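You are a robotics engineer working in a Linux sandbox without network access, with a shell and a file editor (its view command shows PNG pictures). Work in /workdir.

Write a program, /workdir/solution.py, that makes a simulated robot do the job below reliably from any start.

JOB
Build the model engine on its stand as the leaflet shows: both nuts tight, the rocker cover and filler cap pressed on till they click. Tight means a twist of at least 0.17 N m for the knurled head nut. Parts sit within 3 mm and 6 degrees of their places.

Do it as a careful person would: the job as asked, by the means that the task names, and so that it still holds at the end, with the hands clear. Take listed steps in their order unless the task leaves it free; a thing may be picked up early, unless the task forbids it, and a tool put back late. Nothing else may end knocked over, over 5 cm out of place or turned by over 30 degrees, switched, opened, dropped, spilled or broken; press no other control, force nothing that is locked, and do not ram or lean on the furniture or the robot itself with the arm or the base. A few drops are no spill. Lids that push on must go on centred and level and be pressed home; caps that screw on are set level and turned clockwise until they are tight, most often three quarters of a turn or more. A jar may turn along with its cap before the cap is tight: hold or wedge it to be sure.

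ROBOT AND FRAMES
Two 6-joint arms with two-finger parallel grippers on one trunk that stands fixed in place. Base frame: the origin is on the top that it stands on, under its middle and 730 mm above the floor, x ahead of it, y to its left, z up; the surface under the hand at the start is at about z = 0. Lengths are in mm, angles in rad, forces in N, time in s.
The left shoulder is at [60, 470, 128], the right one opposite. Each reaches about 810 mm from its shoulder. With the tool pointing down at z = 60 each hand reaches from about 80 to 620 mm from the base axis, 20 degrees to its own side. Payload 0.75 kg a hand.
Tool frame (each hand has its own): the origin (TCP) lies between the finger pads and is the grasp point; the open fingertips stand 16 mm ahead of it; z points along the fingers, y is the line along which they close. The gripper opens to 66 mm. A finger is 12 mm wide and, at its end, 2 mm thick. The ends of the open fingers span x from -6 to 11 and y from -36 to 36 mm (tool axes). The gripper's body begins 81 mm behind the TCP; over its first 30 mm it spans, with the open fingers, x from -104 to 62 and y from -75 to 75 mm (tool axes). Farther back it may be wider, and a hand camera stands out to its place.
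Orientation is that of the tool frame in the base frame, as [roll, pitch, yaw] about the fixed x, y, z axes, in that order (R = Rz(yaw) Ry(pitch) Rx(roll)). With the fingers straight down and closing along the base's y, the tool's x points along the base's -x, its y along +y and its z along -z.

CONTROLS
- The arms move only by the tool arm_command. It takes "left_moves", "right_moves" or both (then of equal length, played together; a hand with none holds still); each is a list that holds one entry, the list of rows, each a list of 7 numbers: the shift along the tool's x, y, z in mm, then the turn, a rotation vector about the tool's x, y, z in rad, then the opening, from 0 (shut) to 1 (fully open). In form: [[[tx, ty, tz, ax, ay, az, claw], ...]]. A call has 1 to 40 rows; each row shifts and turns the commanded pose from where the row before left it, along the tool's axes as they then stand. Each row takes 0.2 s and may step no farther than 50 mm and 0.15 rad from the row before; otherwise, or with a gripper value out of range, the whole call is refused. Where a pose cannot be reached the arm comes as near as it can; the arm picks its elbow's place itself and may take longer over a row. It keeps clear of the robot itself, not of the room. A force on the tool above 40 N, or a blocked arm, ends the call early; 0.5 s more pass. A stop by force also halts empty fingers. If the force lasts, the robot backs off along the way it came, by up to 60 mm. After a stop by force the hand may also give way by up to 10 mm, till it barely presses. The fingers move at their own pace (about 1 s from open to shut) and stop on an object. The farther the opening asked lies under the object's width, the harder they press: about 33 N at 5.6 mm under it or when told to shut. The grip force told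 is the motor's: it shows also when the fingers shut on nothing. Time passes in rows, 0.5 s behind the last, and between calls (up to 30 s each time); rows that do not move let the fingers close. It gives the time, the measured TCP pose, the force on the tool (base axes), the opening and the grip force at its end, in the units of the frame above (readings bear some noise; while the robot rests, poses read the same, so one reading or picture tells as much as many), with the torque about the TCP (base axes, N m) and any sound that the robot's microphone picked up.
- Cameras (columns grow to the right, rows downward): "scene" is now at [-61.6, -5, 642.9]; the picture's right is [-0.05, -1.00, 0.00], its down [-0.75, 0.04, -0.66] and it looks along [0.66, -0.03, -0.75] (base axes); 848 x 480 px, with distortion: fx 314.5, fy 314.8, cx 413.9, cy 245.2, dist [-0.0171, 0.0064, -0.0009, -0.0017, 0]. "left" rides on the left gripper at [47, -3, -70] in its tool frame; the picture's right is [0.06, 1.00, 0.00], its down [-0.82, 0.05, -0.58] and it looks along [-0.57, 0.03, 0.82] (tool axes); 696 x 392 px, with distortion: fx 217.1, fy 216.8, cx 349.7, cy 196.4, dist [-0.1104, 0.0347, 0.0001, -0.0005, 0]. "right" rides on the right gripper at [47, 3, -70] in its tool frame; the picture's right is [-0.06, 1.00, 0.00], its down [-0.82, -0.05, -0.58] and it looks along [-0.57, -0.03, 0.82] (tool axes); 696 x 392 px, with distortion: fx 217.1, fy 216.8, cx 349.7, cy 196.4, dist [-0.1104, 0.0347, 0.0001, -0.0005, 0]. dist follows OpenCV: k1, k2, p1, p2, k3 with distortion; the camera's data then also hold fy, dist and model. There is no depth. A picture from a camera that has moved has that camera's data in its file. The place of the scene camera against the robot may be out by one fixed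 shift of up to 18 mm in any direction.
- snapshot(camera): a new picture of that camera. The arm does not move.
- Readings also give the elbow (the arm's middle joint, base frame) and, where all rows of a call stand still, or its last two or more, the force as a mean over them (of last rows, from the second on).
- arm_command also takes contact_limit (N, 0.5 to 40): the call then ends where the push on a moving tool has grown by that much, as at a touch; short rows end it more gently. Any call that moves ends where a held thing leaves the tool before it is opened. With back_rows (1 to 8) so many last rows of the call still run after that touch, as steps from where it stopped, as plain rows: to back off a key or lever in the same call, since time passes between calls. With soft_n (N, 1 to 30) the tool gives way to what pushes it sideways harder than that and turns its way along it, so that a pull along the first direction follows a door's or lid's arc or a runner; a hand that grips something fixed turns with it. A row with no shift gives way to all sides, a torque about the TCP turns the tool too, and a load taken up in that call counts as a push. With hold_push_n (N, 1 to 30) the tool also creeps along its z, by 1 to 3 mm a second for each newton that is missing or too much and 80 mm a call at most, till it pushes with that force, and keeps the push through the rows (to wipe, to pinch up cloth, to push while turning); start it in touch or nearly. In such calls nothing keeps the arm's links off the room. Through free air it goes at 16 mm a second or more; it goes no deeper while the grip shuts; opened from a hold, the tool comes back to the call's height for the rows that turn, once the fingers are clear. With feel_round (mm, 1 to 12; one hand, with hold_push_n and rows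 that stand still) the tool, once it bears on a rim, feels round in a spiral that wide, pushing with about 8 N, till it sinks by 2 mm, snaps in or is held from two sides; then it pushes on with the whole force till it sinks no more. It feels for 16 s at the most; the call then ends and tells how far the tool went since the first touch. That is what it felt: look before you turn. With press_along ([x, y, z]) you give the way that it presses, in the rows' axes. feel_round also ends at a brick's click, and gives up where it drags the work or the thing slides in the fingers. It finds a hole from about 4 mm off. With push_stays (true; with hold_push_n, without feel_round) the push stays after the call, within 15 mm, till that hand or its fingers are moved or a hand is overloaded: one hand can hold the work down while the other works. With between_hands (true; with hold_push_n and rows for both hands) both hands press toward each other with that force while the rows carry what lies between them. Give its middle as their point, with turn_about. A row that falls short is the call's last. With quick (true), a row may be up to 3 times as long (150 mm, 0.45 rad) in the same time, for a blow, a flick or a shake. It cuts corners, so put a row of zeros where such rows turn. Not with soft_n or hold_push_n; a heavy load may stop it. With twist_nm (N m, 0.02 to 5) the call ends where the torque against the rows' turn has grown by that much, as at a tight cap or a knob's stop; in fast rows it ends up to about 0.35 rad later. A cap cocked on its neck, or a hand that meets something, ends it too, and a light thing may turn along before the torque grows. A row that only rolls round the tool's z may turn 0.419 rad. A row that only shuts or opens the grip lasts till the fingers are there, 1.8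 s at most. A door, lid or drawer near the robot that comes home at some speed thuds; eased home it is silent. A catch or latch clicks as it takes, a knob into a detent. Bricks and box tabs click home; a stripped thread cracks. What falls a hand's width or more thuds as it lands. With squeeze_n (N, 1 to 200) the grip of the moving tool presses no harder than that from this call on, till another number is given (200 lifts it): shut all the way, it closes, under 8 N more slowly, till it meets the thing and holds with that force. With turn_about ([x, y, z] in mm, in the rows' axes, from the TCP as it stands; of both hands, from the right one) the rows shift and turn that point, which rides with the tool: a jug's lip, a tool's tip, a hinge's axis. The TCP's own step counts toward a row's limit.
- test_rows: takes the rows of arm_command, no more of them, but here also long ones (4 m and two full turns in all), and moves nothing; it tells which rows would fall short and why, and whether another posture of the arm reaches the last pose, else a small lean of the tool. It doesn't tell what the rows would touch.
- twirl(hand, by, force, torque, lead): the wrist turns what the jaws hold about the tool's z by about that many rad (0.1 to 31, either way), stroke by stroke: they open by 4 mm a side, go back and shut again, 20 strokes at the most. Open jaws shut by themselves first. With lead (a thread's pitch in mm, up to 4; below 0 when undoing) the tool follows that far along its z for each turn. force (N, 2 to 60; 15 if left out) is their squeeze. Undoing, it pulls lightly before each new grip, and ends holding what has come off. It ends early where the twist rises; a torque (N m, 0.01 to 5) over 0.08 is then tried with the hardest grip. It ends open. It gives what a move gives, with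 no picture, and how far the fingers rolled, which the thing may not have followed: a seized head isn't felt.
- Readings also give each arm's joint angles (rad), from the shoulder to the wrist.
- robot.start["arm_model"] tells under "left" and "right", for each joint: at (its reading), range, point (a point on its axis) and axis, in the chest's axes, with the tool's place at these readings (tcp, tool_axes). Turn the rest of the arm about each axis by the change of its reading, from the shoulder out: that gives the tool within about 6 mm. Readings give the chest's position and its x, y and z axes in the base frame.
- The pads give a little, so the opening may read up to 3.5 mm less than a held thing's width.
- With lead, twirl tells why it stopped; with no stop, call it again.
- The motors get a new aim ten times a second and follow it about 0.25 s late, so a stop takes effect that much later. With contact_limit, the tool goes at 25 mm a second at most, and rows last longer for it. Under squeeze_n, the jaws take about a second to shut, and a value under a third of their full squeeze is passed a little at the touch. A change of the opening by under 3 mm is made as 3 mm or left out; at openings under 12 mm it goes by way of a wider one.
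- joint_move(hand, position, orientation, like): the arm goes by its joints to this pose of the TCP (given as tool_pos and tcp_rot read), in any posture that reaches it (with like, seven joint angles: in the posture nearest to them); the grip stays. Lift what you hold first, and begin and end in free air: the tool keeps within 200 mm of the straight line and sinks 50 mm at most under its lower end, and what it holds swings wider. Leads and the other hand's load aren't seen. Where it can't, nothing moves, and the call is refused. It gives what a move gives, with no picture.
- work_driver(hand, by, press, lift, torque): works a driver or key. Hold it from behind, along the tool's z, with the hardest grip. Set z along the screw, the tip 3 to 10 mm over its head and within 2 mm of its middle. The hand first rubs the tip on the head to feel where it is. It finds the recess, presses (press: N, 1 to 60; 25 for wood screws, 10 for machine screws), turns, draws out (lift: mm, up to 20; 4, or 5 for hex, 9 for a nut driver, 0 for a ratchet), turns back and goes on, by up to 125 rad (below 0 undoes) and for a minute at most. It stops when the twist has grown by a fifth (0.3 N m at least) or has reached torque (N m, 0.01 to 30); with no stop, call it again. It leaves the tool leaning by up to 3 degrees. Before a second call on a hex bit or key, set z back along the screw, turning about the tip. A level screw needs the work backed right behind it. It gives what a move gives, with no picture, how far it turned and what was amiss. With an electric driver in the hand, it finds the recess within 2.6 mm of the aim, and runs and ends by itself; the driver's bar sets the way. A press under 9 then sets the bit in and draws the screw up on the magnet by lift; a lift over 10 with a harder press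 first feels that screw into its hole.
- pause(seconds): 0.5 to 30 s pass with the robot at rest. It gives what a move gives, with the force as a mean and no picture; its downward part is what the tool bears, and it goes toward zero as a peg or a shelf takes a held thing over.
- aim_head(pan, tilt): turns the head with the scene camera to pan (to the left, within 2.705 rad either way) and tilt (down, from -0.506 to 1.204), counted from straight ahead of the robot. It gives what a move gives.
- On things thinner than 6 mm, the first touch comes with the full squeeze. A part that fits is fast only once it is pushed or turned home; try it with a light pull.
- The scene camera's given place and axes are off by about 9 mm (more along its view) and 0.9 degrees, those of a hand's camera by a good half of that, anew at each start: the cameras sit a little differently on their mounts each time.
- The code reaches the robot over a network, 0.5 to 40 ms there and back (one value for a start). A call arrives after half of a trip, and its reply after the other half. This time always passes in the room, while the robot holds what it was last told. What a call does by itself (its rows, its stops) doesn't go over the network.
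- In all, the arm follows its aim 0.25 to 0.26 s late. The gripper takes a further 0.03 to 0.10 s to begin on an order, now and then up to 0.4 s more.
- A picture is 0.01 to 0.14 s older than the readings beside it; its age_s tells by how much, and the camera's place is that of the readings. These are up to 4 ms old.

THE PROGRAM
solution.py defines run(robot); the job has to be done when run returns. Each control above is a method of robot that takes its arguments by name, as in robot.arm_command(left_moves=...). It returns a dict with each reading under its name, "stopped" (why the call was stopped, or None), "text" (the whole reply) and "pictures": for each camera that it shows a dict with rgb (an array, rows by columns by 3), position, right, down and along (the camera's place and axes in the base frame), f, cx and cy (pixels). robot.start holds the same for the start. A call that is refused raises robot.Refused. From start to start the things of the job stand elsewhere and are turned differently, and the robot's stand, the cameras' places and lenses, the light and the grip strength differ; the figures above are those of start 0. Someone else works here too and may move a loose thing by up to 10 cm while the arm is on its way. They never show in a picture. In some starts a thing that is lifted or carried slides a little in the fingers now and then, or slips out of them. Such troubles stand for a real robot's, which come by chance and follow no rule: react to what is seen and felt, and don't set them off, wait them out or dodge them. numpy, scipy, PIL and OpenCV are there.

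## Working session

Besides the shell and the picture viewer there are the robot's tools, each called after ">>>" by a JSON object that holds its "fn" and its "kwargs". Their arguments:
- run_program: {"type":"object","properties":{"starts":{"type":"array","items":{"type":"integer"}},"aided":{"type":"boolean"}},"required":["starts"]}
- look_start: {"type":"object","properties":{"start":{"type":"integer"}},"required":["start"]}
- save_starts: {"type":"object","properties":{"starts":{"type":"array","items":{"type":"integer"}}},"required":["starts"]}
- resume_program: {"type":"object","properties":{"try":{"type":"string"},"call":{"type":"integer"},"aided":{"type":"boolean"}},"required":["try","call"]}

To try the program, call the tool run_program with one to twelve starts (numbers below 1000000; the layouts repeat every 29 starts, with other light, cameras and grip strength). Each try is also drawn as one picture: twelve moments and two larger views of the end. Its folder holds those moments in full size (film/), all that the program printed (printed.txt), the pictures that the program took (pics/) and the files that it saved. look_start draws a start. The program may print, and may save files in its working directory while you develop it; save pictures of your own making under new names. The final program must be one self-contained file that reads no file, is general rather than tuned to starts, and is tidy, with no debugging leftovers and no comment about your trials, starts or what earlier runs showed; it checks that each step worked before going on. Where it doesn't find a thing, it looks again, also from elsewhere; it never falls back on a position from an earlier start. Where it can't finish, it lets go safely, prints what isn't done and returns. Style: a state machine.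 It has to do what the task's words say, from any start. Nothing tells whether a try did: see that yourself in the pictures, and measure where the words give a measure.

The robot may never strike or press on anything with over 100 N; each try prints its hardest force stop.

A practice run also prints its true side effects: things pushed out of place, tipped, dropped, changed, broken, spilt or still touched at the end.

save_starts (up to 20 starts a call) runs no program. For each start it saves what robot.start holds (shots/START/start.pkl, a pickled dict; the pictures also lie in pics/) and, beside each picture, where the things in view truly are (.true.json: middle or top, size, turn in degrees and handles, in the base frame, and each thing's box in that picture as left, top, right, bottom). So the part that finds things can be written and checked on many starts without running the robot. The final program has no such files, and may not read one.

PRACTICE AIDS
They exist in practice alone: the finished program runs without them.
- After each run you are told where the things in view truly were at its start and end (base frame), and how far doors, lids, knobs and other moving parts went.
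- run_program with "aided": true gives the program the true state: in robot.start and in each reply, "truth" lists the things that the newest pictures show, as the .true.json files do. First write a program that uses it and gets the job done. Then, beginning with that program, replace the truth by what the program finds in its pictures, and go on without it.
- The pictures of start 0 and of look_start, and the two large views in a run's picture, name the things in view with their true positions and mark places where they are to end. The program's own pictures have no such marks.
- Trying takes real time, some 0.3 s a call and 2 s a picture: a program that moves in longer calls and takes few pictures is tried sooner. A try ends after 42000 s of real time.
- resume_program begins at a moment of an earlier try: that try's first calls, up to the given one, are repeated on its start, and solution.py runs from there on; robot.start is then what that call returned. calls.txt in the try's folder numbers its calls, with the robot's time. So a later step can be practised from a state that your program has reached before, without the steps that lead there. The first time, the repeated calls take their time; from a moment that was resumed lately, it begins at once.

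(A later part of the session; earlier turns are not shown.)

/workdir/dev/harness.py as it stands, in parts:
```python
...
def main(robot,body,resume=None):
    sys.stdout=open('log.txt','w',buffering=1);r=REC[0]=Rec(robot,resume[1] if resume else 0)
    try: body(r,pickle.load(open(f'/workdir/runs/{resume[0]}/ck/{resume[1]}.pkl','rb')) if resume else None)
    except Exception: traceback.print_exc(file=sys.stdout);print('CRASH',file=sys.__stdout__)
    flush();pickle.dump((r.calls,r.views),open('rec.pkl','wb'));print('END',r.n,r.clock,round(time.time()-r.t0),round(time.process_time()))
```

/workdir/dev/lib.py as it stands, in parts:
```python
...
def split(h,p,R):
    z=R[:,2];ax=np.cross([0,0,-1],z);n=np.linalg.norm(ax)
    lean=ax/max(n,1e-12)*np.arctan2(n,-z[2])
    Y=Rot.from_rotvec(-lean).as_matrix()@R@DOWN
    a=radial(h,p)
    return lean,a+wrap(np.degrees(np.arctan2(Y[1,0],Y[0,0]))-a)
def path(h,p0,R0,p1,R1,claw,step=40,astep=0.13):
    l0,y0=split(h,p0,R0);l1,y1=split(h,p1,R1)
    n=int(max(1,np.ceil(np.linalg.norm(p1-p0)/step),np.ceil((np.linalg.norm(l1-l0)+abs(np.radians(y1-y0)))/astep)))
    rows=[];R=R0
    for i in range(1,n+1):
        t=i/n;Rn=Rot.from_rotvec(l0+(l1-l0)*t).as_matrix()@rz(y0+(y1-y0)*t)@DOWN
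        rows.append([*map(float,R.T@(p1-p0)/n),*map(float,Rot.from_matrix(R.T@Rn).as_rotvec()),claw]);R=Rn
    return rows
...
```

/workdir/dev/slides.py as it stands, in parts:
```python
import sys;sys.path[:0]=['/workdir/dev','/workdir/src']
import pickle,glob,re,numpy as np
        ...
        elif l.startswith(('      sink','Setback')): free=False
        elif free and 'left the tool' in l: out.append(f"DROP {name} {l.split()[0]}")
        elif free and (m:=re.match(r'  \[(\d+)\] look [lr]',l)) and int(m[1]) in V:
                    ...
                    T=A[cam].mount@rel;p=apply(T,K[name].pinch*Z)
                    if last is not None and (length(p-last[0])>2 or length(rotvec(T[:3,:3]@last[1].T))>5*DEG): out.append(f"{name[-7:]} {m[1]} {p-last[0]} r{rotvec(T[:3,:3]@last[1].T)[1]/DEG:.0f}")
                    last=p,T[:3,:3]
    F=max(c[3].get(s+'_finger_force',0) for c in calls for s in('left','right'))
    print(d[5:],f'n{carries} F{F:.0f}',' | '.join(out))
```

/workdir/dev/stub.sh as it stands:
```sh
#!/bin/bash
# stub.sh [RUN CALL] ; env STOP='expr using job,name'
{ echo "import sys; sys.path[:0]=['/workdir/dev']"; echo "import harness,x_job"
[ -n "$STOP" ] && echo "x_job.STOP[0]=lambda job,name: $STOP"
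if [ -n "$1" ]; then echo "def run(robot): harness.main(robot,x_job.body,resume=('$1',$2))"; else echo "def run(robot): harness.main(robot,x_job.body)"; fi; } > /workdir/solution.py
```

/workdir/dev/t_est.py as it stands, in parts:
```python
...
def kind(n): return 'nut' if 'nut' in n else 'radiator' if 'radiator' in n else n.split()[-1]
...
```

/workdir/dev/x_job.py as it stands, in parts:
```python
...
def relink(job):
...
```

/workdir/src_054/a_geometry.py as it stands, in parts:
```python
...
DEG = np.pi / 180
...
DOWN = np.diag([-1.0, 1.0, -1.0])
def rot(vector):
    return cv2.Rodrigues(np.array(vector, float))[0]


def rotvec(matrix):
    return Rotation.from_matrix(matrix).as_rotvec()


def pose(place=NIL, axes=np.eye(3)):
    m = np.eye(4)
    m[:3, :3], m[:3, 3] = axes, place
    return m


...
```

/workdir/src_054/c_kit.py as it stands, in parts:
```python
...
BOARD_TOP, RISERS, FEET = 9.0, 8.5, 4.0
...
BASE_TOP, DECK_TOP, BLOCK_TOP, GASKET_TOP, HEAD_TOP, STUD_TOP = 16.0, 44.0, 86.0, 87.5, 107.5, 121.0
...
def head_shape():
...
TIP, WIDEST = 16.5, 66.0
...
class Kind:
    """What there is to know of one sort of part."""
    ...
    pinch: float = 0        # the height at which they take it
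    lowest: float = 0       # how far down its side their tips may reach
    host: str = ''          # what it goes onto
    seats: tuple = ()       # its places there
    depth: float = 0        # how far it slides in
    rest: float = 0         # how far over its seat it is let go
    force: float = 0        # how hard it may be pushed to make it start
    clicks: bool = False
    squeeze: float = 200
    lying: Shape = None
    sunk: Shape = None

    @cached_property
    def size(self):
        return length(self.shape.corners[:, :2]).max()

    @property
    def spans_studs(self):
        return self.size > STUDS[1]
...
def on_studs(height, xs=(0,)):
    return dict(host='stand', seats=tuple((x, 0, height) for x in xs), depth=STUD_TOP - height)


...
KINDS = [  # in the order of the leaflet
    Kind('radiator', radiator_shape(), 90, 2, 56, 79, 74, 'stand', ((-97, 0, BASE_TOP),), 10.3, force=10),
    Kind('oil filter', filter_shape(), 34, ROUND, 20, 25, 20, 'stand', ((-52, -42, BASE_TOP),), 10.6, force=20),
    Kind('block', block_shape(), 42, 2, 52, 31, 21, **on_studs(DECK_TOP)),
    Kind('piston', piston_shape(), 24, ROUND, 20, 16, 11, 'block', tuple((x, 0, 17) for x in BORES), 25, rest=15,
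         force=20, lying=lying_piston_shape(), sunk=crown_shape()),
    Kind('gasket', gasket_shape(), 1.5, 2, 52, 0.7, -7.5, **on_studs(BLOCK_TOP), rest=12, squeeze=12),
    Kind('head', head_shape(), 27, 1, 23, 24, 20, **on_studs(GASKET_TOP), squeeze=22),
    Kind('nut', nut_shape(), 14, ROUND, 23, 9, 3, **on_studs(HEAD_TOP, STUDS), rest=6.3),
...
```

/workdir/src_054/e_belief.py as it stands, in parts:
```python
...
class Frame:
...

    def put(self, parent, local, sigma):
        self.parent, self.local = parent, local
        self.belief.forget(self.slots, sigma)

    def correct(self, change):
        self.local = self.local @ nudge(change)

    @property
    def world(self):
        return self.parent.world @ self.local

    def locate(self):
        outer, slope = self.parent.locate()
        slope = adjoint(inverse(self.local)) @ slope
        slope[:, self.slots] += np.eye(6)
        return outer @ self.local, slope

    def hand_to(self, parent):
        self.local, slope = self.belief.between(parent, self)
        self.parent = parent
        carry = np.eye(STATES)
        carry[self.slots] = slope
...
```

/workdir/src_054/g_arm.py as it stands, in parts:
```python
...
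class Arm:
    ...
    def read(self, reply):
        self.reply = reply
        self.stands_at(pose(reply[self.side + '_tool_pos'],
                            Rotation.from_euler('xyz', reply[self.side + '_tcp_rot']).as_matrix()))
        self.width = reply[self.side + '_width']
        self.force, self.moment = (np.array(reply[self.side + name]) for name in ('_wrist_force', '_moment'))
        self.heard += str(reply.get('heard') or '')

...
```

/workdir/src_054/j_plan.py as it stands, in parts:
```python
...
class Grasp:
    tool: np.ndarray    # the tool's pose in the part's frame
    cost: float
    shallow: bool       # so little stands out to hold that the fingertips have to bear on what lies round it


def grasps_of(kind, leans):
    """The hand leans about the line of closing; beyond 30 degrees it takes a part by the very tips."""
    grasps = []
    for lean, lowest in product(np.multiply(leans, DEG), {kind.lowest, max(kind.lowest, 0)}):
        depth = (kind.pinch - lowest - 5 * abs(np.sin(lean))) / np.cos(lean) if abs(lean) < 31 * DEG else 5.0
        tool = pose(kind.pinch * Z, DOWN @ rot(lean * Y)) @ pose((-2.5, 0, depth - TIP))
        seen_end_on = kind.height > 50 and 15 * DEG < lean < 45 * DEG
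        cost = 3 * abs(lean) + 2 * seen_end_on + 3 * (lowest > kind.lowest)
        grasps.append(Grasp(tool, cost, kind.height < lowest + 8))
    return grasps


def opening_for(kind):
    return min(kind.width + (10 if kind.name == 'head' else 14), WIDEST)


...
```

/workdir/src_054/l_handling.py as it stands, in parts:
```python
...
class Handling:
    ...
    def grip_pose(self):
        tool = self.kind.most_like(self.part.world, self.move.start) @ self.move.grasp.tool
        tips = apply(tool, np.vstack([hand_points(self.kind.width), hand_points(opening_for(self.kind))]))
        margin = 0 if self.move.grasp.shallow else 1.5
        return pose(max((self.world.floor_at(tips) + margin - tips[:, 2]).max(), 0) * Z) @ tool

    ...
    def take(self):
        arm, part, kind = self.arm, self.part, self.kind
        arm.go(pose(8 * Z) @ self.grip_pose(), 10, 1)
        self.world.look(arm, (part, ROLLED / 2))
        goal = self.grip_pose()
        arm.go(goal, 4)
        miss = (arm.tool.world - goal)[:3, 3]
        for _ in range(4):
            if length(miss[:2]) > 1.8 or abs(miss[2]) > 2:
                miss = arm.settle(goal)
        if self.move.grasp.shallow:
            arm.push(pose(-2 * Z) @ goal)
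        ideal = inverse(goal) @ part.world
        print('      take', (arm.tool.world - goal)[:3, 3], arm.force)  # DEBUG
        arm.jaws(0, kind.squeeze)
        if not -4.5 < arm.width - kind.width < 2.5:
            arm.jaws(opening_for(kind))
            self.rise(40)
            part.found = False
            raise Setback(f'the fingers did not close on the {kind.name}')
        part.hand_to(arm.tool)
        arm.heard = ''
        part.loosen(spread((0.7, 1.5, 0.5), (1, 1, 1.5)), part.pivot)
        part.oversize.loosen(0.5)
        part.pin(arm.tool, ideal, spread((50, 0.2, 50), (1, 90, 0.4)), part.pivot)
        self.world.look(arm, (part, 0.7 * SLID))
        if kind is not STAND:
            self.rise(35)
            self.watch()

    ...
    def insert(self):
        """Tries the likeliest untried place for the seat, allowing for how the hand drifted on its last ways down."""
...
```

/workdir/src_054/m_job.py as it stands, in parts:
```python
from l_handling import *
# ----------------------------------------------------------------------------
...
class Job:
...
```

```bash
cd /workdir && cat > /tmp/e.py <<'E'
import sys;sys.path.insert(0,'/workdir/dev');from sub import *
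sub('c_kit',"""    squeeze: float = 200
""","""    squeeze: float = 200
    along: float = 0        # how far from its middle the fingers take it
""")
sub('c_kit',"Kind('head', head_shape(), 27, 1, 23, 24, 20, **on_studs(GASKET_TOP), squeeze=22),","Kind('head', head_shape(), 27, 1, 52, 11, 2, **on_studs(GASKET_TOP), squeeze=22, along=-43),")
sub('j_plan',"tool = pose(kind.pinch * Z, DOWN @ rot(lean * Y))","tool = pose((kind.along, 0, kind.pinch), DOWN @ rot(lean * Y))")
sub('j_plan',"min(kind.width + (10 if kind.name == 'head' else 14), WIDEST)","min(kind.width + 14, WIDEST)")
E
python3 /tmp/e.py; cat > dev/x_head.py <<'E'
# short job: radiator, block, gasket, head (aided)
from x_job import *
import x_job
def body(robot,obj):
    job,name=obj or (Job(robot),'survey');names=[k.name for k,_ in job.steps]
    if obj: relink(job)
    job.steps=[(k,k.seats[0]) for k in KINDS if k.name in ('radiator','block','gasket','head') and k.name in names]
    job.run(getattr(job,name))
    print('LEFT',[k.name for k,_ in job.steps],job.trouble,file=sys.__stdout__)
E
cat > solution.py <<'E'
import sys; sys.path[:0]=['/workdir/dev']
import harness,x_head
def run(robot): harness.main(robot,x_head.body)
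E
```

```text
(no output)
```

>>> {"fn": "run_program", "kwargs": {"starts": [318,143,420,119,128,206], "aided": true}}

```text
start 318: the program ran to its end; ended at 345 s after 253 calls; force stops 0; side effects: none; picture: runs/057_start318/film.png
truly, at the start (base frame, mm): engine display stand middle [266.0, -49.0, 70.0], turned 56.0 degrees; model engine block middle [462.0, 157.0, 30.0], turned -89.0 degrees; model piston middle [281.0, 311.0, 21.0], turned -34.0 degrees; model piston middle [379.0, 349.0, 12.0], turned 155.0 degrees; model piston middle [229.0, 344.0, 10.0], turned -171.0 degrees; model piston middle [267.0, 137.0, 21.0], turned 104.0 degrees; model head gasket middle [377.0, 155.0, 19.0], turned -89.0 degrees; model cylinder head middle [456.0, -260.0, 28.0], turned -89.0 degrees; model air cleaner middle [488.0, -399.0, 18.0], turned 178.0 degrees; model exhaust stack middle [300.0, -286.0, 39.0], turned 177.0 degrees; model radiator core middle [434.0, 275.0, 54.0], turned -89.0 degrees; model oil filter middle [234.0, 182.0, 26.0], turned 9.0 degrees; knurled head nut middle [301.0, -406.0, 16.0], turned 41.0 degrees; knurled head nut middle [352.0, -361.0, 16.0], turned -129.0 degrees; model rocker cover middle [355.0, -238.0, 21.0], turned -89.0 degrees; model filler cap middle [394.0, -429.0, 16.0], turned -24.0 degrees
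truly, at the end (base frame, mm): engine display stand middle [266.0, -49.0, 70.0], turned 55.0 degrees; model engine block middle [271.0, -43.0, 74.0], turned 56.0 degrees; model piston middle [281.0, 311.0, 21.0], turned -34.0 degrees; model piston middle [379.0, 349.0, 12.0], turned 155.0 degrees; model piston middle [229.0, 344.0, 10.0], turned -171.0 degrees; model piston middle [267.0, 137.0, 21.0], turned 104.0 degrees; model head gasket middle [271.0, -43.0, 96.0], turned -124.0 degrees; model cylinder head middle [267.0, -40.0, 116.0], turned 55.0 degrees; model air cleaner middle [488.0, -399.0, 18.0], turned 178.0 degrees; model exhaust stack middle [300.0, -286.0, 39.0], turned 177.0 degrees; model radiator core middle [216.0, -123.0, 70.0], turned -125.0 degrees; model oil filter middle [234.0, 182.0, 26.0], turned 9.0 degrees; knurled head nut middle [301.0, -406.0, 16.0], turned 41.0 degrees; knurled head nut middle [352.0, -361.0, 16.0], turned -129.0 degrees; model rocker cover middle [355.0, -238.0, 21.0], turned -89.0 degrees; model filler cap middle [394.0, -429.0, 16.0], turned -24.0 degrees
LEFT [] stopped in row 6 (right hand): the held thing left the tool; the commanded pose is now the measured one

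start 143: the program ran to its end; ended at 287 s after 227 calls; force stops 0; side effects: none; picture: runs/057_start143/film.png
truly, at the start (base frame, mm): engine display stand middle [352.0, -41.0, 70.0], turned -91.0 degrees; model engine block middle [469.0, 162.0, 30.0], turned -91.0 degrees; model piston middle [262.0, 198.0, 21.0], turned 138.0 degrees; model piston middle [202.0, 81.0, 21.0], turned 127.0 degrees; model piston middle [239.0, 138.0, 21.0], turned 31.0 degrees; model piston middle [271.0, 321.0, 21.0], turned -174.0 degrees; model head gasket middle [384.0, 162.0, 19.0], turned -91.0 degrees; model cylinder head middle [449.0, -255.0, 28.0], turned -91.0 degrees; model air cleaner middle [248.0, -34.0, 18.0], turned 9.0 degrees; model exhaust stack middle [498.0, -386.0, 39.0], turned -120.0 degrees; model radiator core middle [445.0, 280.0, 54.0], turned -91.0 degrees; model oil filter middle [258.0, 63.0, 26.0], turned -97.0 degrees; knurled head nut middle [230.0, -391.0, 16.0], turned 25.0 degrees; knurled head nut middle [394.0, -428.0, 16.0], turned -147.0 degrees; model rocker cover middle [205.0, -311.0, 21.0], turned -135.0 degrees; model filler cap middle [230.0, 18.0, 16.0], turned -104.0 degrees
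truly, at the end (base frame, mm): engine display stand middle [352.0, -41.0, 70.0], turned -91.0 degrees; model engine block middle [353.0, -50.0, 74.0], turned 89.0 degrees; model piston middle [262.0, 198.0, 21.0], turned 138.0 degrees; model piston middle [202.0, 81.0, 21.0], turned 127.0 degrees; model piston middle [239.0, 138.0, 21.0], turned 31.0 degrees; model piston middle [271.0, 321.0, 21.0], turned -174.0 degrees; model head gasket middle [352.0, -49.0, 96.0], turned -91.0 degrees; model cylinder head middle [356.0, -49.0, 116.0], turned -91.0 degrees; model air cleaner middle [248.0, -34.0, 18.0], turned 9.0 degrees; model exhaust stack middle [498.0, -386.0, 39.0], turned -120.0 degrees; model radiator core middle [353.0, 47.0, 70.0], turned -91.0 degrees; model oil filter middle [258.0, 63.0, 26.0], turned -97.0 degrees; knurled head nut middle [230.0, -391.0, 16.0], turned 25.0 degrees; knurled head nut middle [394.0, -428.0, 16.0], turned -147.0 degrees; model rocker cover middle [205.0, -311.0, 21.0], turned -135.0 degrees; model filler cap middle [230.0, 18.0, 16.0], turned -104.0 degrees
LEFT []

start 420: the program ran to its end; ended at 316 s after 245 calls; force stops 0; side effects: none; picture: runs/057_start420/film.png
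truly, at the start (base frame, mm): engine display stand middle [404.0, -19.0, 70.0], turned -99.0 degrees; model engine block middle [473.0, 176.0, 30.0], turned -90.0 degrees; model piston middle [242.0, 26.0, 21.0], turned -99.0 degrees; model piston middle [219.0, 123.0, 21.0], turned 135.0 degrees; model piston middle [289.0, 338.0, 21.0], turned -89.0 degrees; model piston middle [262.0, -78.0, 21.0], turned 100.0 degrees; model head gasket middle [388.0, 177.0, 19.0], turned -90.0 degrees; model cylinder head middle [456.0, -240.0, 28.0], turned -90.0 degrees; model air cleaner middle [354.0, -332.0, 18.0], turned -139.0 degrees; model exhaust stack middle [230.0, -310.0, 39.0], turned -37.0 degrees; model radiator core middle [449.0, 295.0, 54.0], turned -90.0 degrees; model oil filter middle [249.0, 286.0, 26.0], turned 120.0 degrees; knurled head nut middle [487.0, -352.0, 16.0], turned 40.0 degrees; knurled head nut middle [506.0, -446.0, 7.0], turned 39.0 degrees; model rocker cover middle [267.0, -396.0, 21.0], turned -138.0 degrees; model filler cap middle [232.0, -13.0, 16.0], turned -62.0 degrees
truly, at the end (base frame, mm): engine display stand middle [382.0, -18.0, 70.0], turned -100.0 degrees; model engine block middle [382.0, -26.0, 74.0], turned 80.0 degrees; model piston middle [242.0, 26.0, 21.0], turned -99.0 degrees; model piston middle [219.0, 123.0, 21.0], turned 135.0 degrees; model piston middle [289.0, 338.0, 21.0], turned -89.0 degrees; model piston middle [262.0, -78.0, 21.0], turned 100.0 degrees; model head gasket middle [381.0, -26.0, 96.0], turned -100.0 degrees; model cylinder head middle [385.0, -26.0, 116.0], turned -100.0 degrees; model air cleaner middle [354.0, -332.0, 18.0], turned -139.0 degrees; model exhaust stack middle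 [230.0, -310.0, 39.0], turned -37.0 degrees; model radiator core middle [398.0, 70.0, 70.0], turned -100.0 degrees; model oil filter middle [249.0, 286.0, 26.0], turned 120.0 degrees; knurled head nut middle [487.0, -352.0, 16.0], turned 40.0 degrees; knurled head nut middle [506.0, -446.0, 7.0], turned 39.0 degrees; model rocker cover middle [267.0, -396.0, 21.0], turned -138.0 degrees; model filler cap middle [232.0, -13.0, 16.0], turned -62.0 degrees
LEFT []

start 119: the program ran to its end; ended at 406 s after 271 calls; force stops 0; side effects: none; picture: runs/057_start119/film.png
truly, at the start (base frame, mm): engine display stand middle [369.0, 9.0, 70.0], turned -172.0 degrees; model engine block middle [469.0, 160.0, 30.0], turned -90.0 degrees; model piston middle [245.0, 139.0, 21.0], turned 84.0 degrees; model piston middle [267.0, 264.0, 21.0], turned 144.0 degrees; model piston middle [509.0, 283.0, 21.0], turned -93.0 degrees; model piston middle [424.0, 352.0, 12.0], turned 82.0 degrees; model head gasket middle [384.0, 160.0, 19.0], turned -90.0 degrees; model cylinder head middle [454.0, -257.0, 28.0], turned -90.0 degrees; model air cleaner middle [271.0, -395.0, 18.0], turned -105.0 degrees; model exhaust stack middle [257.0, -315.0, 39.0], turned 117.0 degrees; model radiator core middle [444.0, 278.0, 54.0], turned -90.0 degrees; model oil filter middle [379.0, 352.0, 17.0], turned 121.0 degrees; knurled head nut middle [432.0, -418.0, 16.0], turned 9.0 degrees; knurled head nut middle [374.0, -169.0, 16.0], turned -173.0 degrees; model rocker cover middle [201.0, -320.0, 21.0], turned 103.0 degrees; model filler cap middle [211.0, -40.0, 16.0], turned -85.0 degrees
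truly, at the end (base frame, mm): engine display stand middle [354.0, -32.0, 70.0], turned 171.0 degrees; model engine block middle [346.0, -31.0, 74.0], turned 170.0 degrees; model piston middle [245.0, 139.0, 21.0], turned 84.0 degrees; model piston middle [267.0, 264.0, 21.0], turned 144.0 degrees; model piston middle [508.0, 283.0, 21.0], turned -93.0 degrees; model piston middle [424.0, 352.0, 12.0], turned 82.0 degrees; model head gasket middle [346.0, -31.0, 96.0], turned -10.0 degrees; model cylinder head middle [345.0, -34.0, 116.0], turned 171.0 degrees; model air cleaner middle [271.0, -395.0, 18.0], turned -105.0 degrees; model exhaust stack middle [257.0, -315.0, 39.0], turned 117.0 degrees; model radiator core middle [441.0, -46.0, 70.0], turned -9.0 degrees; model oil filter middle [379.0, 352.0, 17.0], turned 121.0 degrees; knurled head nut middle [348.0, -394.0, 16.0], turned 9.0 degrees; knurled head nut middle [374.0, -169.0, 16.0], turned -173.0 degrees; model rocker cover middle [201.0, -320.0, 21.0], turned 103.0 degrees; model filler cap middle [211.0, -40.0, 16.0], turned -85.0 degrees
LEFT []

start 128: the program ran to its end; ended at 355 s after 276 calls; force stops 0; side effects: none; picture: runs/057_start128/film.png
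truly, at the start (base frame, mm): engine display stand middle [362.0, -39.0, 70.0], turned -90.0 degrees; model engine block middle [477.0, 165.0, 30.0], turned -90.0 degrees; model piston middle [305.0, 117.0, 21.0], turned 11.0 degrees; model piston middle [177.0, 23.0, 10.0], turned 90.0 degrees; model piston middle [274.0, 351.0, 12.0], turned -11.0 degrees; model piston middle [263.0, 225.0, 21.0], turned -23.0 degrees; model head gasket middle [392.0, 165.0, 19.0], turned -90.0 degrees; model cylinder head middle [461.0, -252.0, 28.0], turned -90.0 degrees; model air cleaner middle [361.0, -433.0, 16.0], turned 13.0 degrees; model exhaust stack middle [305.0, -350.0, 39.0], turned 23.0 degrees; model radiator core middle [452.0, 283.0, 54.0], turned -90.0 degrees; model oil filter middle [254.0, -30.0, 26.0], turned 171.0 degrees; knurled head nut middle [274.0, 44.0, 16.0], turned -1.0 degrees; knurled head nut middle [209.0, -73.0, 16.0], turned -118.0 degrees; model rocker cover middle [445.0, -383.0, 21.0], turned -151.0 degrees; model filler cap middle [286.0, -408.0, 16.0], turned 92.0 degrees
truly, at the end (base frame, mm): engine display stand middle [361.0, -38.0, 70.0], turned -90.0 degrees; model engine block middle [361.0, -47.0, 74.0], turned 90.0 degrees; model piston middle [305.0, 117.0, 21.0], turned 11.0 degrees; model piston middle [177.0, 23.0, 10.0], turned 90.0 degrees; model piston middle [274.0, 351.0, 12.0], turned -11.0 degrees; model piston middle [263.0, 225.0, 21.0], turned -23.0 degrees; model head gasket middle [361.0, -46.0, 96.0], turned -90.0 degrees; model cylinder head middle [365.0, -46.0, 116.0], turned -90.0 degrees; model air cleaner middle [361.0, -433.0, 16.0], turned 13.0 degrees; model exhaust stack middle [305.0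, -350.0, 39.0], turned 23.0 degrees; model radiator core middle [361.0, 51.0, 70.0], turned -90.0 degrees; model oil filter middle [254.0, -30.0, 26.0], turned 171.0 degrees; knurled head nut middle [274.0, 44.0, 16.0], turned -1.0 degrees; knurled head nut middle [209.0, -73.0, 16.0], turned -118.0 degrees; model rocker cover middle [445.0, -383.0, 21.0], turned -151.0 degrees; model filler cap middle [286.0, -408.0, 16.0], turned 92.0 degrees
LEFT [] stopped in row 7 (left hand): the held thing left the tool; the commanded pose is now the measured one

start 206: the program ran to its end; ended at 369 s after 291 calls; force stops 0; side effects: none; picture: runs/057_start206/film.png
truly, at the start (base frame, mm): engine display stand middle [369.0, 9.0, 70.0], turned -172.0 degrees; model engine block middle [469.0, 160.0, 30.0], turned -90.0 degrees; model piston middle [245.0, 139.0, 21.0], turned 84.0 degrees; model piston middle [267.0, 264.0, 21.0], turned 144.0 degrees; model piston middle [508.0, 283.0, 21.0], turned -93.0 degrees; model piston middle [424.0, 352.0, 12.0], turned 82.0 degrees; model head gasket middle [384.0, 160.0, 19.0], turned -90.0 degrees; model cylinder head middle [454.0, -257.0, 28.0], turned -90.0 degrees; model air cleaner middle [272.0, -395.0, 18.0], turned -105.0 degrees; model exhaust stack middle [257.0, -315.0, 39.0], turned 117.0 degrees; model radiator core middle [444.0, 278.0, 54.0], turned -90.0 degrees; model oil filter middle [379.0, 352.0, 17.0], turned 121.0 degrees; knurled head nut middle [433.0, -418.0, 16.0], turned 9.0 degrees; knurled head nut middle [374.0, -168.0, 16.0], turned -173.0 degrees; model rocker cover middle [201.0, -320.0, 21.0], turned 103.0 degrees; model filler cap middle [211.0, -40.0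, 16.0], turned -85.0 degrees
truly, at the end (base frame, mm): engine display stand middle [351.0, -36.0, 70.0], turned 170.0 degrees; model engine block middle [344.0, -35.0, 74.0], turned 170.0 degrees; model piston middle [245.0, 139.0, 21.0], turned 84.0 degrees; model piston middle [266.0, 264.0, 21.0], turned 144.0 degrees; model piston middle [508.0, 283.0, 21.0], turned -93.0 degrees; model piston middle [424.0, 352.0, 12.0], turned 82.0 degrees; model head gasket middle [343.0, -33.0, 96.0], turned -10.0 degrees; model cylinder head middle [342.0, -37.0, 116.0], turned 170.0 degrees; model air cleaner middle [271.0, -395.0, 18.0], turned -105.0 degrees; model exhaust stack middle [257.0, -315.0, 39.0], turned 117.0 degrees; model radiator core middle [439.0, -52.0, 70.0], turned -10.0 degrees; model oil filter middle [379.0, 352.0, 17.0], turned 121.0 degrees; knurled head nut middle [433.0, -418.0, 16.0], turned 9.0 degrees; knurled head nut middle [374.0, -169.0, 16.0], turned -173.0 degrees; model rocker cover middle [201.0, -320.0, 21.0], turned 103.0 degrees; model filler cap middle [211.0, -40.0, 16.0], turned -85.0 degrees
LEFT []
```

```bash
cd /workdir; python3 dev/slides.py 057; for d in runs/057_*; do echo "=== $d"; awk '/PICK head/{p=1} p' $d/log.txt | grep -v "^  \[.*look\|sink" | cut -c1-170; done
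```

```text
057_start119 n5 F34 adiator 109 [ 9.6 -0.3 13.2] r1 | block 144 [-0.8  0.1  3.4] r1
057_start128 n6 F33 DROP block [103] | DROP gasket [175]
057_start143 n4 F34 block 101 [-4.   0.1 12.2] r2
057_start206 n5 F33 
057_start318 n5 F32 adiator 75 [ 2.5 -0.1  4.8] r-1 | block 103 [-0.6 -0.1  4.7] r0 | DROP head [200]
057_start420 n5 F29 
=== runs/057_start119
== [226] t=346 real=528 PICK head me [ 451.3 -259.8   22.7] z9.2 y-90.3 T0.1 | true [454.0, -257.0, 28.0] [9.0, 47.0] y-90.0 T0
   move head right cost 1.3 mounts True lean [0, 0] goal [345.  -32.4  95.8] T0
      take [-0.9  0.6 -0.2] [1.7 0.7 2.3]
== [238] t=361 real=550 INSERT head me [ 451.1 -259.8   57.5] z44.0 y-90.1 T0.3 | true [453.0, -258.0, 62.0] [43.0, 81.0] y-90.0 T0
   align [0. 0. 0.] [1.  1.1 0. ] -0.1 4.6
   align [0. 0. 0.] [ 0.1  0.8 -0. ] 0.1 6.8
   thread 5.7 0.6 [-0.2 -0.2 -0. ]
   thread -1.1 0.5 [ 0.4 -0.7  0. ]
   thread -7.8 0.4 [-0.3 -0.2 -0. ]
   end 1.3 [0.3 0.8 0. ] 0.3
== [268] t=398 real=687 CHECK head me [343.6 -36.2 109.3] z95.8 y170.5 T0.2 | true [345.0, -34.0, 116.0] [97.0, 135.0] y171.0 T0
   share 0.74
   seated True [ 0.2 -0.3  0.3  0.   0.1 -0. ]
   seated True [ 0.2 -0.3  0.3  0.   0.1 -0. ]
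== [270] t=400 real=688 CHOOSE  
== [270] t=400 real=688 FINISH  
The engine is built.
END 271 406.0 692 35
=== runs/057_start128
== [229] t=300 real=468 PICK head me [ 464.5 -247.4   22.5] z9.1 y-89.8 T0.7 | true [461.0, -252.0, 28.0] [9.0, 47.0] y-90.0 T0
   move head right cost 1.4 mounts True lean [10, 10] goal [364.4 -42.   96.1] T0
      take [0.1 0.8 0.4] [1.  0.6 2.3]
== [241] t=315 real=486 INSERT head me [ 464.6 -246.8   55.1] z41.6 y-90.1 T0.7 | true [460.0, -252.0, 61.0] [41.0, 80.0] y-91.0 T0
   align [0. 0. 0.] [-0.7  1.9  0. ] 0.3 6.6
   align [0. 0. 0.] [ 0.4 -0.2  0. ] 0.2 4.7
   thread 4.8 0.2 [ 0.1 -1.  -0. ]
   thread -0.7 0.1 [-0.2  0.  -0. ]
   thread -6.2 0.6 [-0.4 -0.9 -0. ]
   end 0.9 [-0.3  0.6  0. ] 0.2
== [271] t=348 real=606 CHECK head me [367.5 -41.9 109.7] z96.2 y-89.4 T0.1 | true [365.0, -46.0, 116.0] [97.0, 136.0] y-90.0 T1
   share 0.72
   seated True [-0.1  0.1  0.1  0.  -0.  -0.3]
   seated True [-0.1  0.1  0.1  0.  -0.  -0.3]
== [273] t=350 real=607 CHOOSE  
== [273] t=350 real=607 FINISH  
The engine is built.
END 276 354.7 610 28
=== runs/057_start143
== [183] t=232 real=404 PICK head me [ 449.  -253.6   22.9] z9.5 y-90.3 T0.3 | true [449.0, -255.0, 28.0] [9.0, 47.0] y-91.0 T0
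   move head right cost 1.4 mounts True lean [10, 10] goal [351.3 -48.1  96.3] T0
      take [0.6 0.5 0.9] [ 1.2 -0.3  2.8]
== [195] t=247 real=425 INSERT head me [ 449.5 -253.8   57.3] z43.8 y-91.0 T0.8 | true [449.0, -255.0, 62.0] [43.0, 82.0] y-91.0 T0
   align [0. 0. 0.] [-0.4 -0.2 -0. ] 0.1 7.9
   thread 3.7 0.6 [-0.2 -0.1 -0. ]
   thread -1.4 0.7 [-0.3 -0.7 -0. ]
   thread -5.9 1.2 [ 0.4 -0.   0. ]
   thread -12.7 1.3 [0. 0. 0.]
   end 0.8 [-0.4  0.6  0. ] 0.0
== [224] t=282 real=575 CHECK head me [355.4 -48.1 109.8] z96.3 y-89.9 T0.2 | true [356.0, -49.0, 116.0] [97.0, 135.0] y-91.0 T0
   share 0.72
   seated True [-0.1 -0.1  0.1 -0.1 -0.1 -0.1]
   seated True [-0.1 -0.1  0.1 -0.1 -0.1 -0.1]
== [226] t=284 real=577 CHOOSE  
== [226] t=284 real=577 FINISH  
The engine is built.
END 227 287.5 580 24
=== runs/057_start206
== [234] t=294 real=494 PICK head me [ 450.8 -260.    22.8] z9.3 y-90.3 T0.3 | true [454.0, -257.0, 28.0] [9.0, 47.0] y-90.0 T0
   move head right cost 1.0 mounts True lean [0, 0] goal [342.3 -35.7  95.8] T0
      take [-0.5  0.5 -0.1] [-0.1  0.5  3.1]
== [246] t=309 real=511 INSERT head me [ 450.  -260.1   57.5] z44.0 y-89.9 T0.3 | true [452.0, -258.0, 62.0] [42.0, 81.0] y-90.0 T0
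   align [0. 0. 0.] [-1.6  0.7 -0. ] 0.4 5.1
   align [0. 0. 0.] [-0.6  0.3 -0. ] -0.4 4.3
   align [0. 0. 0.] [ 1.2 -0.9  0. ] 0.1 4.1
   align [0. 0. 0.] [-0.3 -0.8  0. ] 0.1 4.5
   thread 5.3 0.3 [-1.5 -0.5 -0. ]
   thread 0.7 0.6 [-0.2  0.2 -0. ]
   thread -5.8 1.1 [-0.9  0.  -0. ]
   thread -10.0 1.5 [-0.  -0.9  0. ]
   end 1.1 [-0.3  0.1 -0. ] 0.7
== [288] t=361 real=699 CHECK head me [341.8 -39.3 109.4] z95.9 y169.4 T0.1 | true [343.0, -38.0, 116.0] [97.0, 135.0] y170.0 T0
   share 0.76
   seated True [ 0.7 -0.3  0.2  0.1  0.2  0.1]
   seated True [ 0.7 -0.3  0.2  0.1  0.2  0.1]
== [290] t=363 real=707 CHOOSE  
== [290] t=363 real=707 FINISH  
The engine is built.
END 291 368.8 711 32
=== runs/057_start318
== [189] t=262 real=438 PICK head me [ 460.1 -256.7   22.5] z9.0 y-88.3 T0.4 | true [456.0, -260.0, 28.0] [9.0, 47.0] y-89.0 T0
   move head right cost 0.7 mounts True lean [0, 0] goal [273.6 -39.9  96.2] T0
      take [ 0.4 -0.6  1.3] [-0.6 -0.7  4.1]
  [200] arm_command stopped in row 6 (right hand): the held thing left the tool; the commanded pose is now the measured one {}
Setback: stopped in row 6 (right hand): the held thing left the tool; the commanded pose is now the measured one
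== [200] t=279 real=468 RECOVER head me [ 458.9 -256.3   58. ] z44.5 y-87.9 T0.8 | true [455.0, -260.0, 28.0] [9.0, 47.0] y-88.0 T0
== [205] t=284 real=471 SEARCH head me [ 459.7 -256.3   58.3] z44.8 y-87.9 T0.5 | true [455.0, -260.0, 28.0] [9.0, 47.0] y-88.0 T0
  ADOPT head 0.80 True me [ 456.9 -252.1   22.5] z9.0 y-89.8 T0.0 | true [453.0, -256.0, 28.0] [9.0, 47.0] y-90.0 T0
== [208] t=289 real=476 CHOOSE head me [ 456.9 -252.1   22.5] z9.0 y-89.8 T0.0 | true [453.0, -256.0, 28.0] [9.0, 47.0] y-90.0 T0
== [208] t=289 real=476 PICK head me [ 456.9 -252.1   22.5] z9.0 y-89.8 T0.0 | true [453.0, -256.0, 28.0] [9.0, 47.0] y-90.0 T0
   move head right cost 0.7 mounts True lean [0, 0] goal [273.3 -39.3  96.2] T0
      take [ 0.7  0.  -0. ] [1.3 1.1 2.2]
== [219] t=301 real=499 INSERT head me [ 456.6 -253.2   55.7] z42.3 y-89.6 T1.1 | true [452.0, -256.0, 61.0] [42.0, 81.0] y-90.0 T0
   align [0. 0. 0.] [-0.3  1.5 -0. ] -0.1 4.7
   align [0. 0. 0.] [ 0.6  0.1 -0. ] 0.1 2.8
   thread 3.8 3.3 [ 0.6  0.1 -0. ]
   thread 1.3 0.1 [ 0.3  0.6 -0. ]
   thread -4.4 0.1 [ 0.4  0.7 -0. ]
   thread -9.7 0.1 [-0.2  1.  -0. ]
   end 0.7 [-0.3  1.2 -0. ] 0.3
== [250] t=340 real=663 CHECK head me [271.  -38.  109.6] z96.1 y55.7 T0.1 | true [267.0, -40.0, 116.0] [97.0, 135.0] y55.0 T0
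   share 0.71
   seated True [ 0.7  0.5  0.2 -0.   0.1 -0.1]
   seated True [ 0.7  0.5  0.2 -0.   0.1 -0.1]
== [252] t=342 real=665 CHOOSE  
== [252] t=342 real=665 FINISH  
The engine is built.
END 253 345.1 667 28
=== runs/057_start420
== [200] t=265 real=479 PICK head me [ 452.4 -238.    22.5] z9.0 y-89.7 T0.1 | true [456.0, -241.0, 28.0] [9.0, 47.0] y-90.0 T0
   move head right cost 2.0 mounts True lean [20, 20] goal [375.9 -23.9  96.1] T0
      take [0.7 0.9 1. ] [0.4 0.  3.2]
== [212] t=280 real=507 INSERT head me [ 452.4 -239.4   56.9] z43.4 y-90.2 T0.5 | true [456.0, -242.0, 62.0] [43.0, 82.0] y-91.0 T0
   align [0. 0. 0.] [-1.6  1.5  0. ] 0.2 4.9
   align [0. 0. 0.] [-0.9  1.5  0. ] 0.3 3.7
   align [0. 0. 0.] [-1.   0.8  0. ] -0.3 7.7
   align [0. 0. 0.] [0.2 0.4 0. ] 0.1 3.4
   thread -0.8 0.6 [ 0.  -0.4 -0. ]
   thread -7.5 1.4 [-0.5 -0.1 -0. ]
   end 1.0 [-0.6  0.9  0. ] 0.3
== [242] t=310 real=620 CHECK head me [380.1 -24.4 109.5] z96.0 y-99.2 T0.1 | true [385.0, -26.0, 116.0] [97.0, 135.0] y-100.0 T0
   share 0.76
   seated True [-0.3 -0.2  0.1 -0.  -0.2 -0.1]
   seated True [-0.3 -0.2  0.1 -0.  -0.2 -0.1]
== [244] t=312 real=621 CHOOSE  
== [244] t=312 real=621 FINISH  
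The engine is built.
END 245 315.8 624 28
```

```bash
cd /workdir && python3 - <<'E' 2>&1 | cut -c1-200 | tail -70
s=open('dev/slides.py').read()
s=s.replace("out.append(f\"DROP {name} {l.split()[0]}\")","name=='gasket' and out.append(f\"DROP {l.split()[0]} {l.split()[5]}\")")
s=s.replace("if last is not None and (","if name=='gasket' and last is None: out.append(f'{m[1]} at {p} lean {rotvec(T[:3,:3]@DOWN.T@DOWN)[1]*0+np.arcsin(T[0,2])/DEG:.0f} w{wd}')\n                    if name=='gasket' and last is not None and (")
s=s.replace("print(d[5:]","if out: print(d[5:]")
import sys;sys.argv=['x','036','040','041','042','05[017]'];exec(s)
E
```

```text
036_start123 n18 F34 515 at [-4.   1.6 18.2] lean -19 w51.8
036_start127 n10 F34 553 at [ 8.7 -2.7  1.9] lean -30 w51.8 | DROP [556] 9
040_start119 n17 F34 415 at [ 4.4 -3.  17.2] lean -20 w51.8 | DROP [416] 6 | 435 at [ 4.2 -3.  17.9] lean -20 w51.8
040_start124 n19 F34 534 at [ 2.8 -0.4 14.8] lean -21 w51.8
040_start125 n15 F34 497 at [7.1 3.  4.9] lean -20 w51.8
040_start128 n19 F34 530 at [ 4.7 -1.  13.2] lean -20 w51.8
040_start133 n17 F34 485 at [-4.6  3.8 20. ] lean -20 w51.9
040_start135 n16 F34 478 at [-1.5  2.6 15.3] lean -21 w51.8
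040_start138 n16 F34 398 at [ 4.3 -0.   3.3] lean -10 w51.9
040_start140 n16 F34 552 at [ 3.7  4.1 17.3] lean -10 w51.8
041_start121 n16 F34 480 at [3.7 2.1 5.6] lean 30 w51.8
041_start124 n18 F34 565 at [ 2.7 -0.4 15.8] lean -20 w51.8
041_start125 n18 F34 521 at [6.7 3.  3.8] lean -20 w51.8
041_start127 n21 F34 474 at [ 8.4 -2.7  0.9] lean -30 w51.8
041_start131 n16 F34 408 at [4.5 6.4 2.9] lean -19 w51.9
041_start139 n15 F34 407 at [-6.7 -2.  18.5] lean -0 w51.9
041_start141 n15 F34 465 at [ 6.5 -0.4 10. ] lean -20 w51.8
041_start143 n10 F34 669 at [2.1 2.8 9.2] lean -20 w51.8
041_start146 n17 F30 559 at [ 6.9 -3.   8.5] lean -19 w51.8
041_start149 n18 F33 436 at [-5.4  0.  19.5] lean -20 w51.6
041_start155 n18 F33 539 at [ 4.2  0.2 13.2] lean -20 w51.9
041_start161 n19 F34 450 at [ 2.3  0.4 12. ] lean -20 w51.9
042_start148 n32 F34 952 at [8.2 1.4 3.9] lean -21 w51.8
042_start152 n31 F29 789 at [ 1.9 -0.3 19.8] lean -21 w51.4 | DROP [790] 3
042_start158 n30 F34 1403 at [ 3.9 -5.  10.8] lean -1 w51.7
042_start159 n34 F34 794 at [13.9 -1.2  7.8] lean -21 w51.7
042_start160 n31 F34 763 at [6.1 4.3 6.5] lean -19 w51.8
042_start163 n22 F34 893 at [11.1  1.2  1.7] lean 31 w51.8 | 914 at [ 8.1  2.5 12.6] lean -30 w51.8
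042_start165 n20 F33 949 at [ 0.7  0.4 20.4] lean -10 w51.9 | 970 at [-0.7  0.4 20.7] lean -9 w51.9
042_start167 n32 F34 881 at [2.7 5.8 9.7] lean -11 w51.8
042_start171 n30 F34 723 at [-2.6 -0.1  9.4] lean -20 w51.9
050_start202 n16 F32 421 at [10.3 -1.1  2.6] lean -10 w51.8
050_start206 n16 F34 364 at [ 0.  -0.1 10.3] lean -20 w51.8
050_start210 n17 F32 438 at [ 3.9  2.9 17.8] lean -20 w51.7
050_start211 n17 F34 567 at [4.  2.7 2.2] lean -20 w51.7
050_start231 n17 F30 928 at [ 5.6 -0.1 10.4] lean -10 w51.7 | DROP [931] 6 | 948 at [ 4.2 -0.1  9.3] lean -10 w51.7 | gasket 952 [ 0.7 -0.1  3.4] r0
050_start235 n16 F34 369 at [-2.4  2.  17.4] lean 10 w51.8
050_start239 n17 F34 474 at [ 1.1 -1.6 13.8] lean -20 w51.6
050_start240 n17 F34 607 at [ 9.7 -1.3  4.4] lean -20 w51.8
050_start245 n16 F34 523 at [3.4 2.3 8.3] lean -0 w51.9
050_start260 n16 F34 407 at [3.4 1.5 8.9] lean -10 w51.8
050_start263 n20 F34 618 at [12.   1.3 12.9] lean 19 w51.8
050_start266 n16 F34 461 at [ 6.3  5.9 15.6] lean 30 w51.8
051_start301 n18 F34 448 at [-4.3 -2.7 20.6] lean -30 w51.8
051_start303 n15 F34 553 at [-0.5  2.5 14.2] lean -0 w51.7
051_start306 n18 F34 432 at [ 1.5  0.2 13.2] lean -20 w51.7
051_start310 n18 F34 700 at [-2.1  7.3 16.8] lean -20 w51.8
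051_start311 n17 F34 381 at [5.8 0.3 8.8] lean -10 w51.8
051_start318 n12 F32 381 at [6.7 1.6 0.4] lean -10 w51.6
051_start321 n20 F32 610 at [ 0.8  3.5 23.5] lean 30 w51.7
051_start322 n16 F34 346 at [ 6.3 -0.7  2.3] lean -21 w51.7
051_start324 n17 F29 461 at [-0.4 -1.9 13.5] lean 31 w51.8
051_start326 n17 F34 462 at [ 0.3 -1.1 13.6] lean -21 w51.9
051_start347 n16 F34 393 at [5.8 4.6 7.4] lean -11 w51.7
051_start350 n20 F34 631 at [ 1.7  0.2 11.3] lean 29 w51.7
057_start119 n5 F34 188 at [ 3.9 -2.9 14.3] lean -20 w51.8
057_start128 n6 F33 171 at [ 2.7 -1.  10.9] lean -20 w51.8 | DROP [175] 7 | 192 at [ 5.2 -1.  10.2] lean -20 w51.8
057_start143 n4 F34 148 at [1.6 2.8 5.7] lean -20 w51.8
057_start206 n5 F33 194 at [ 0.1 -0.1  6.7] lean -20 w51.8
057_start318 n5 F32 155 at [ 4.7  1.6 -2.6] lean -10 w51.6
057_start420 n5 F29 166 at [-1.6  4.   8.3] lean -20 w51.8
```

```bash
cd /workdir && cat > /tmp/e.py <<'E'
import sys;sys.path.insert(0,'/workdir/dev');from sub import *
sub('c_kit',"52, 0.7, -7.5, **on_studs","52, 0.7, -RISERS, **on_studs")
sub('c_kit',"""    @property
    def has_holder(self):""",'''    @property
    def thin(self):
        """So little stands out to hold that the fingertips have to bear on the board."""
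        return self.height < 8

    @property
    def has_holder(self):''')
sub('j_plan',"""    shallow: bool       # so little stands out to hold that the fingertips have to bear on what lies round it
""","")
sub('j_plan',"Grasp(tool, cost, kind.height < lowest + 8)","Grasp(tool, cost)")
sub('l_handling',"margin = 0 if self.move.grasp.shallow else 1.5","margin = 0 if self.kind.thin else 1.5")
sub('l_handling',"if self.move.grasp.shallow:","if kind.thin:")
E
python3 /tmp/e.py; grep -n shallow src/*.py; STOP="job.setbacks>=4" dev/stub.sh; cat solution.py
```

```text
import sys; sys.path[:0]=['/workdir/dev']
import harness,x_job
x_job.STOP[0]=lambda job,name: job.setbacks>=4
def run(robot): harness.main(robot,x_job.body)
```

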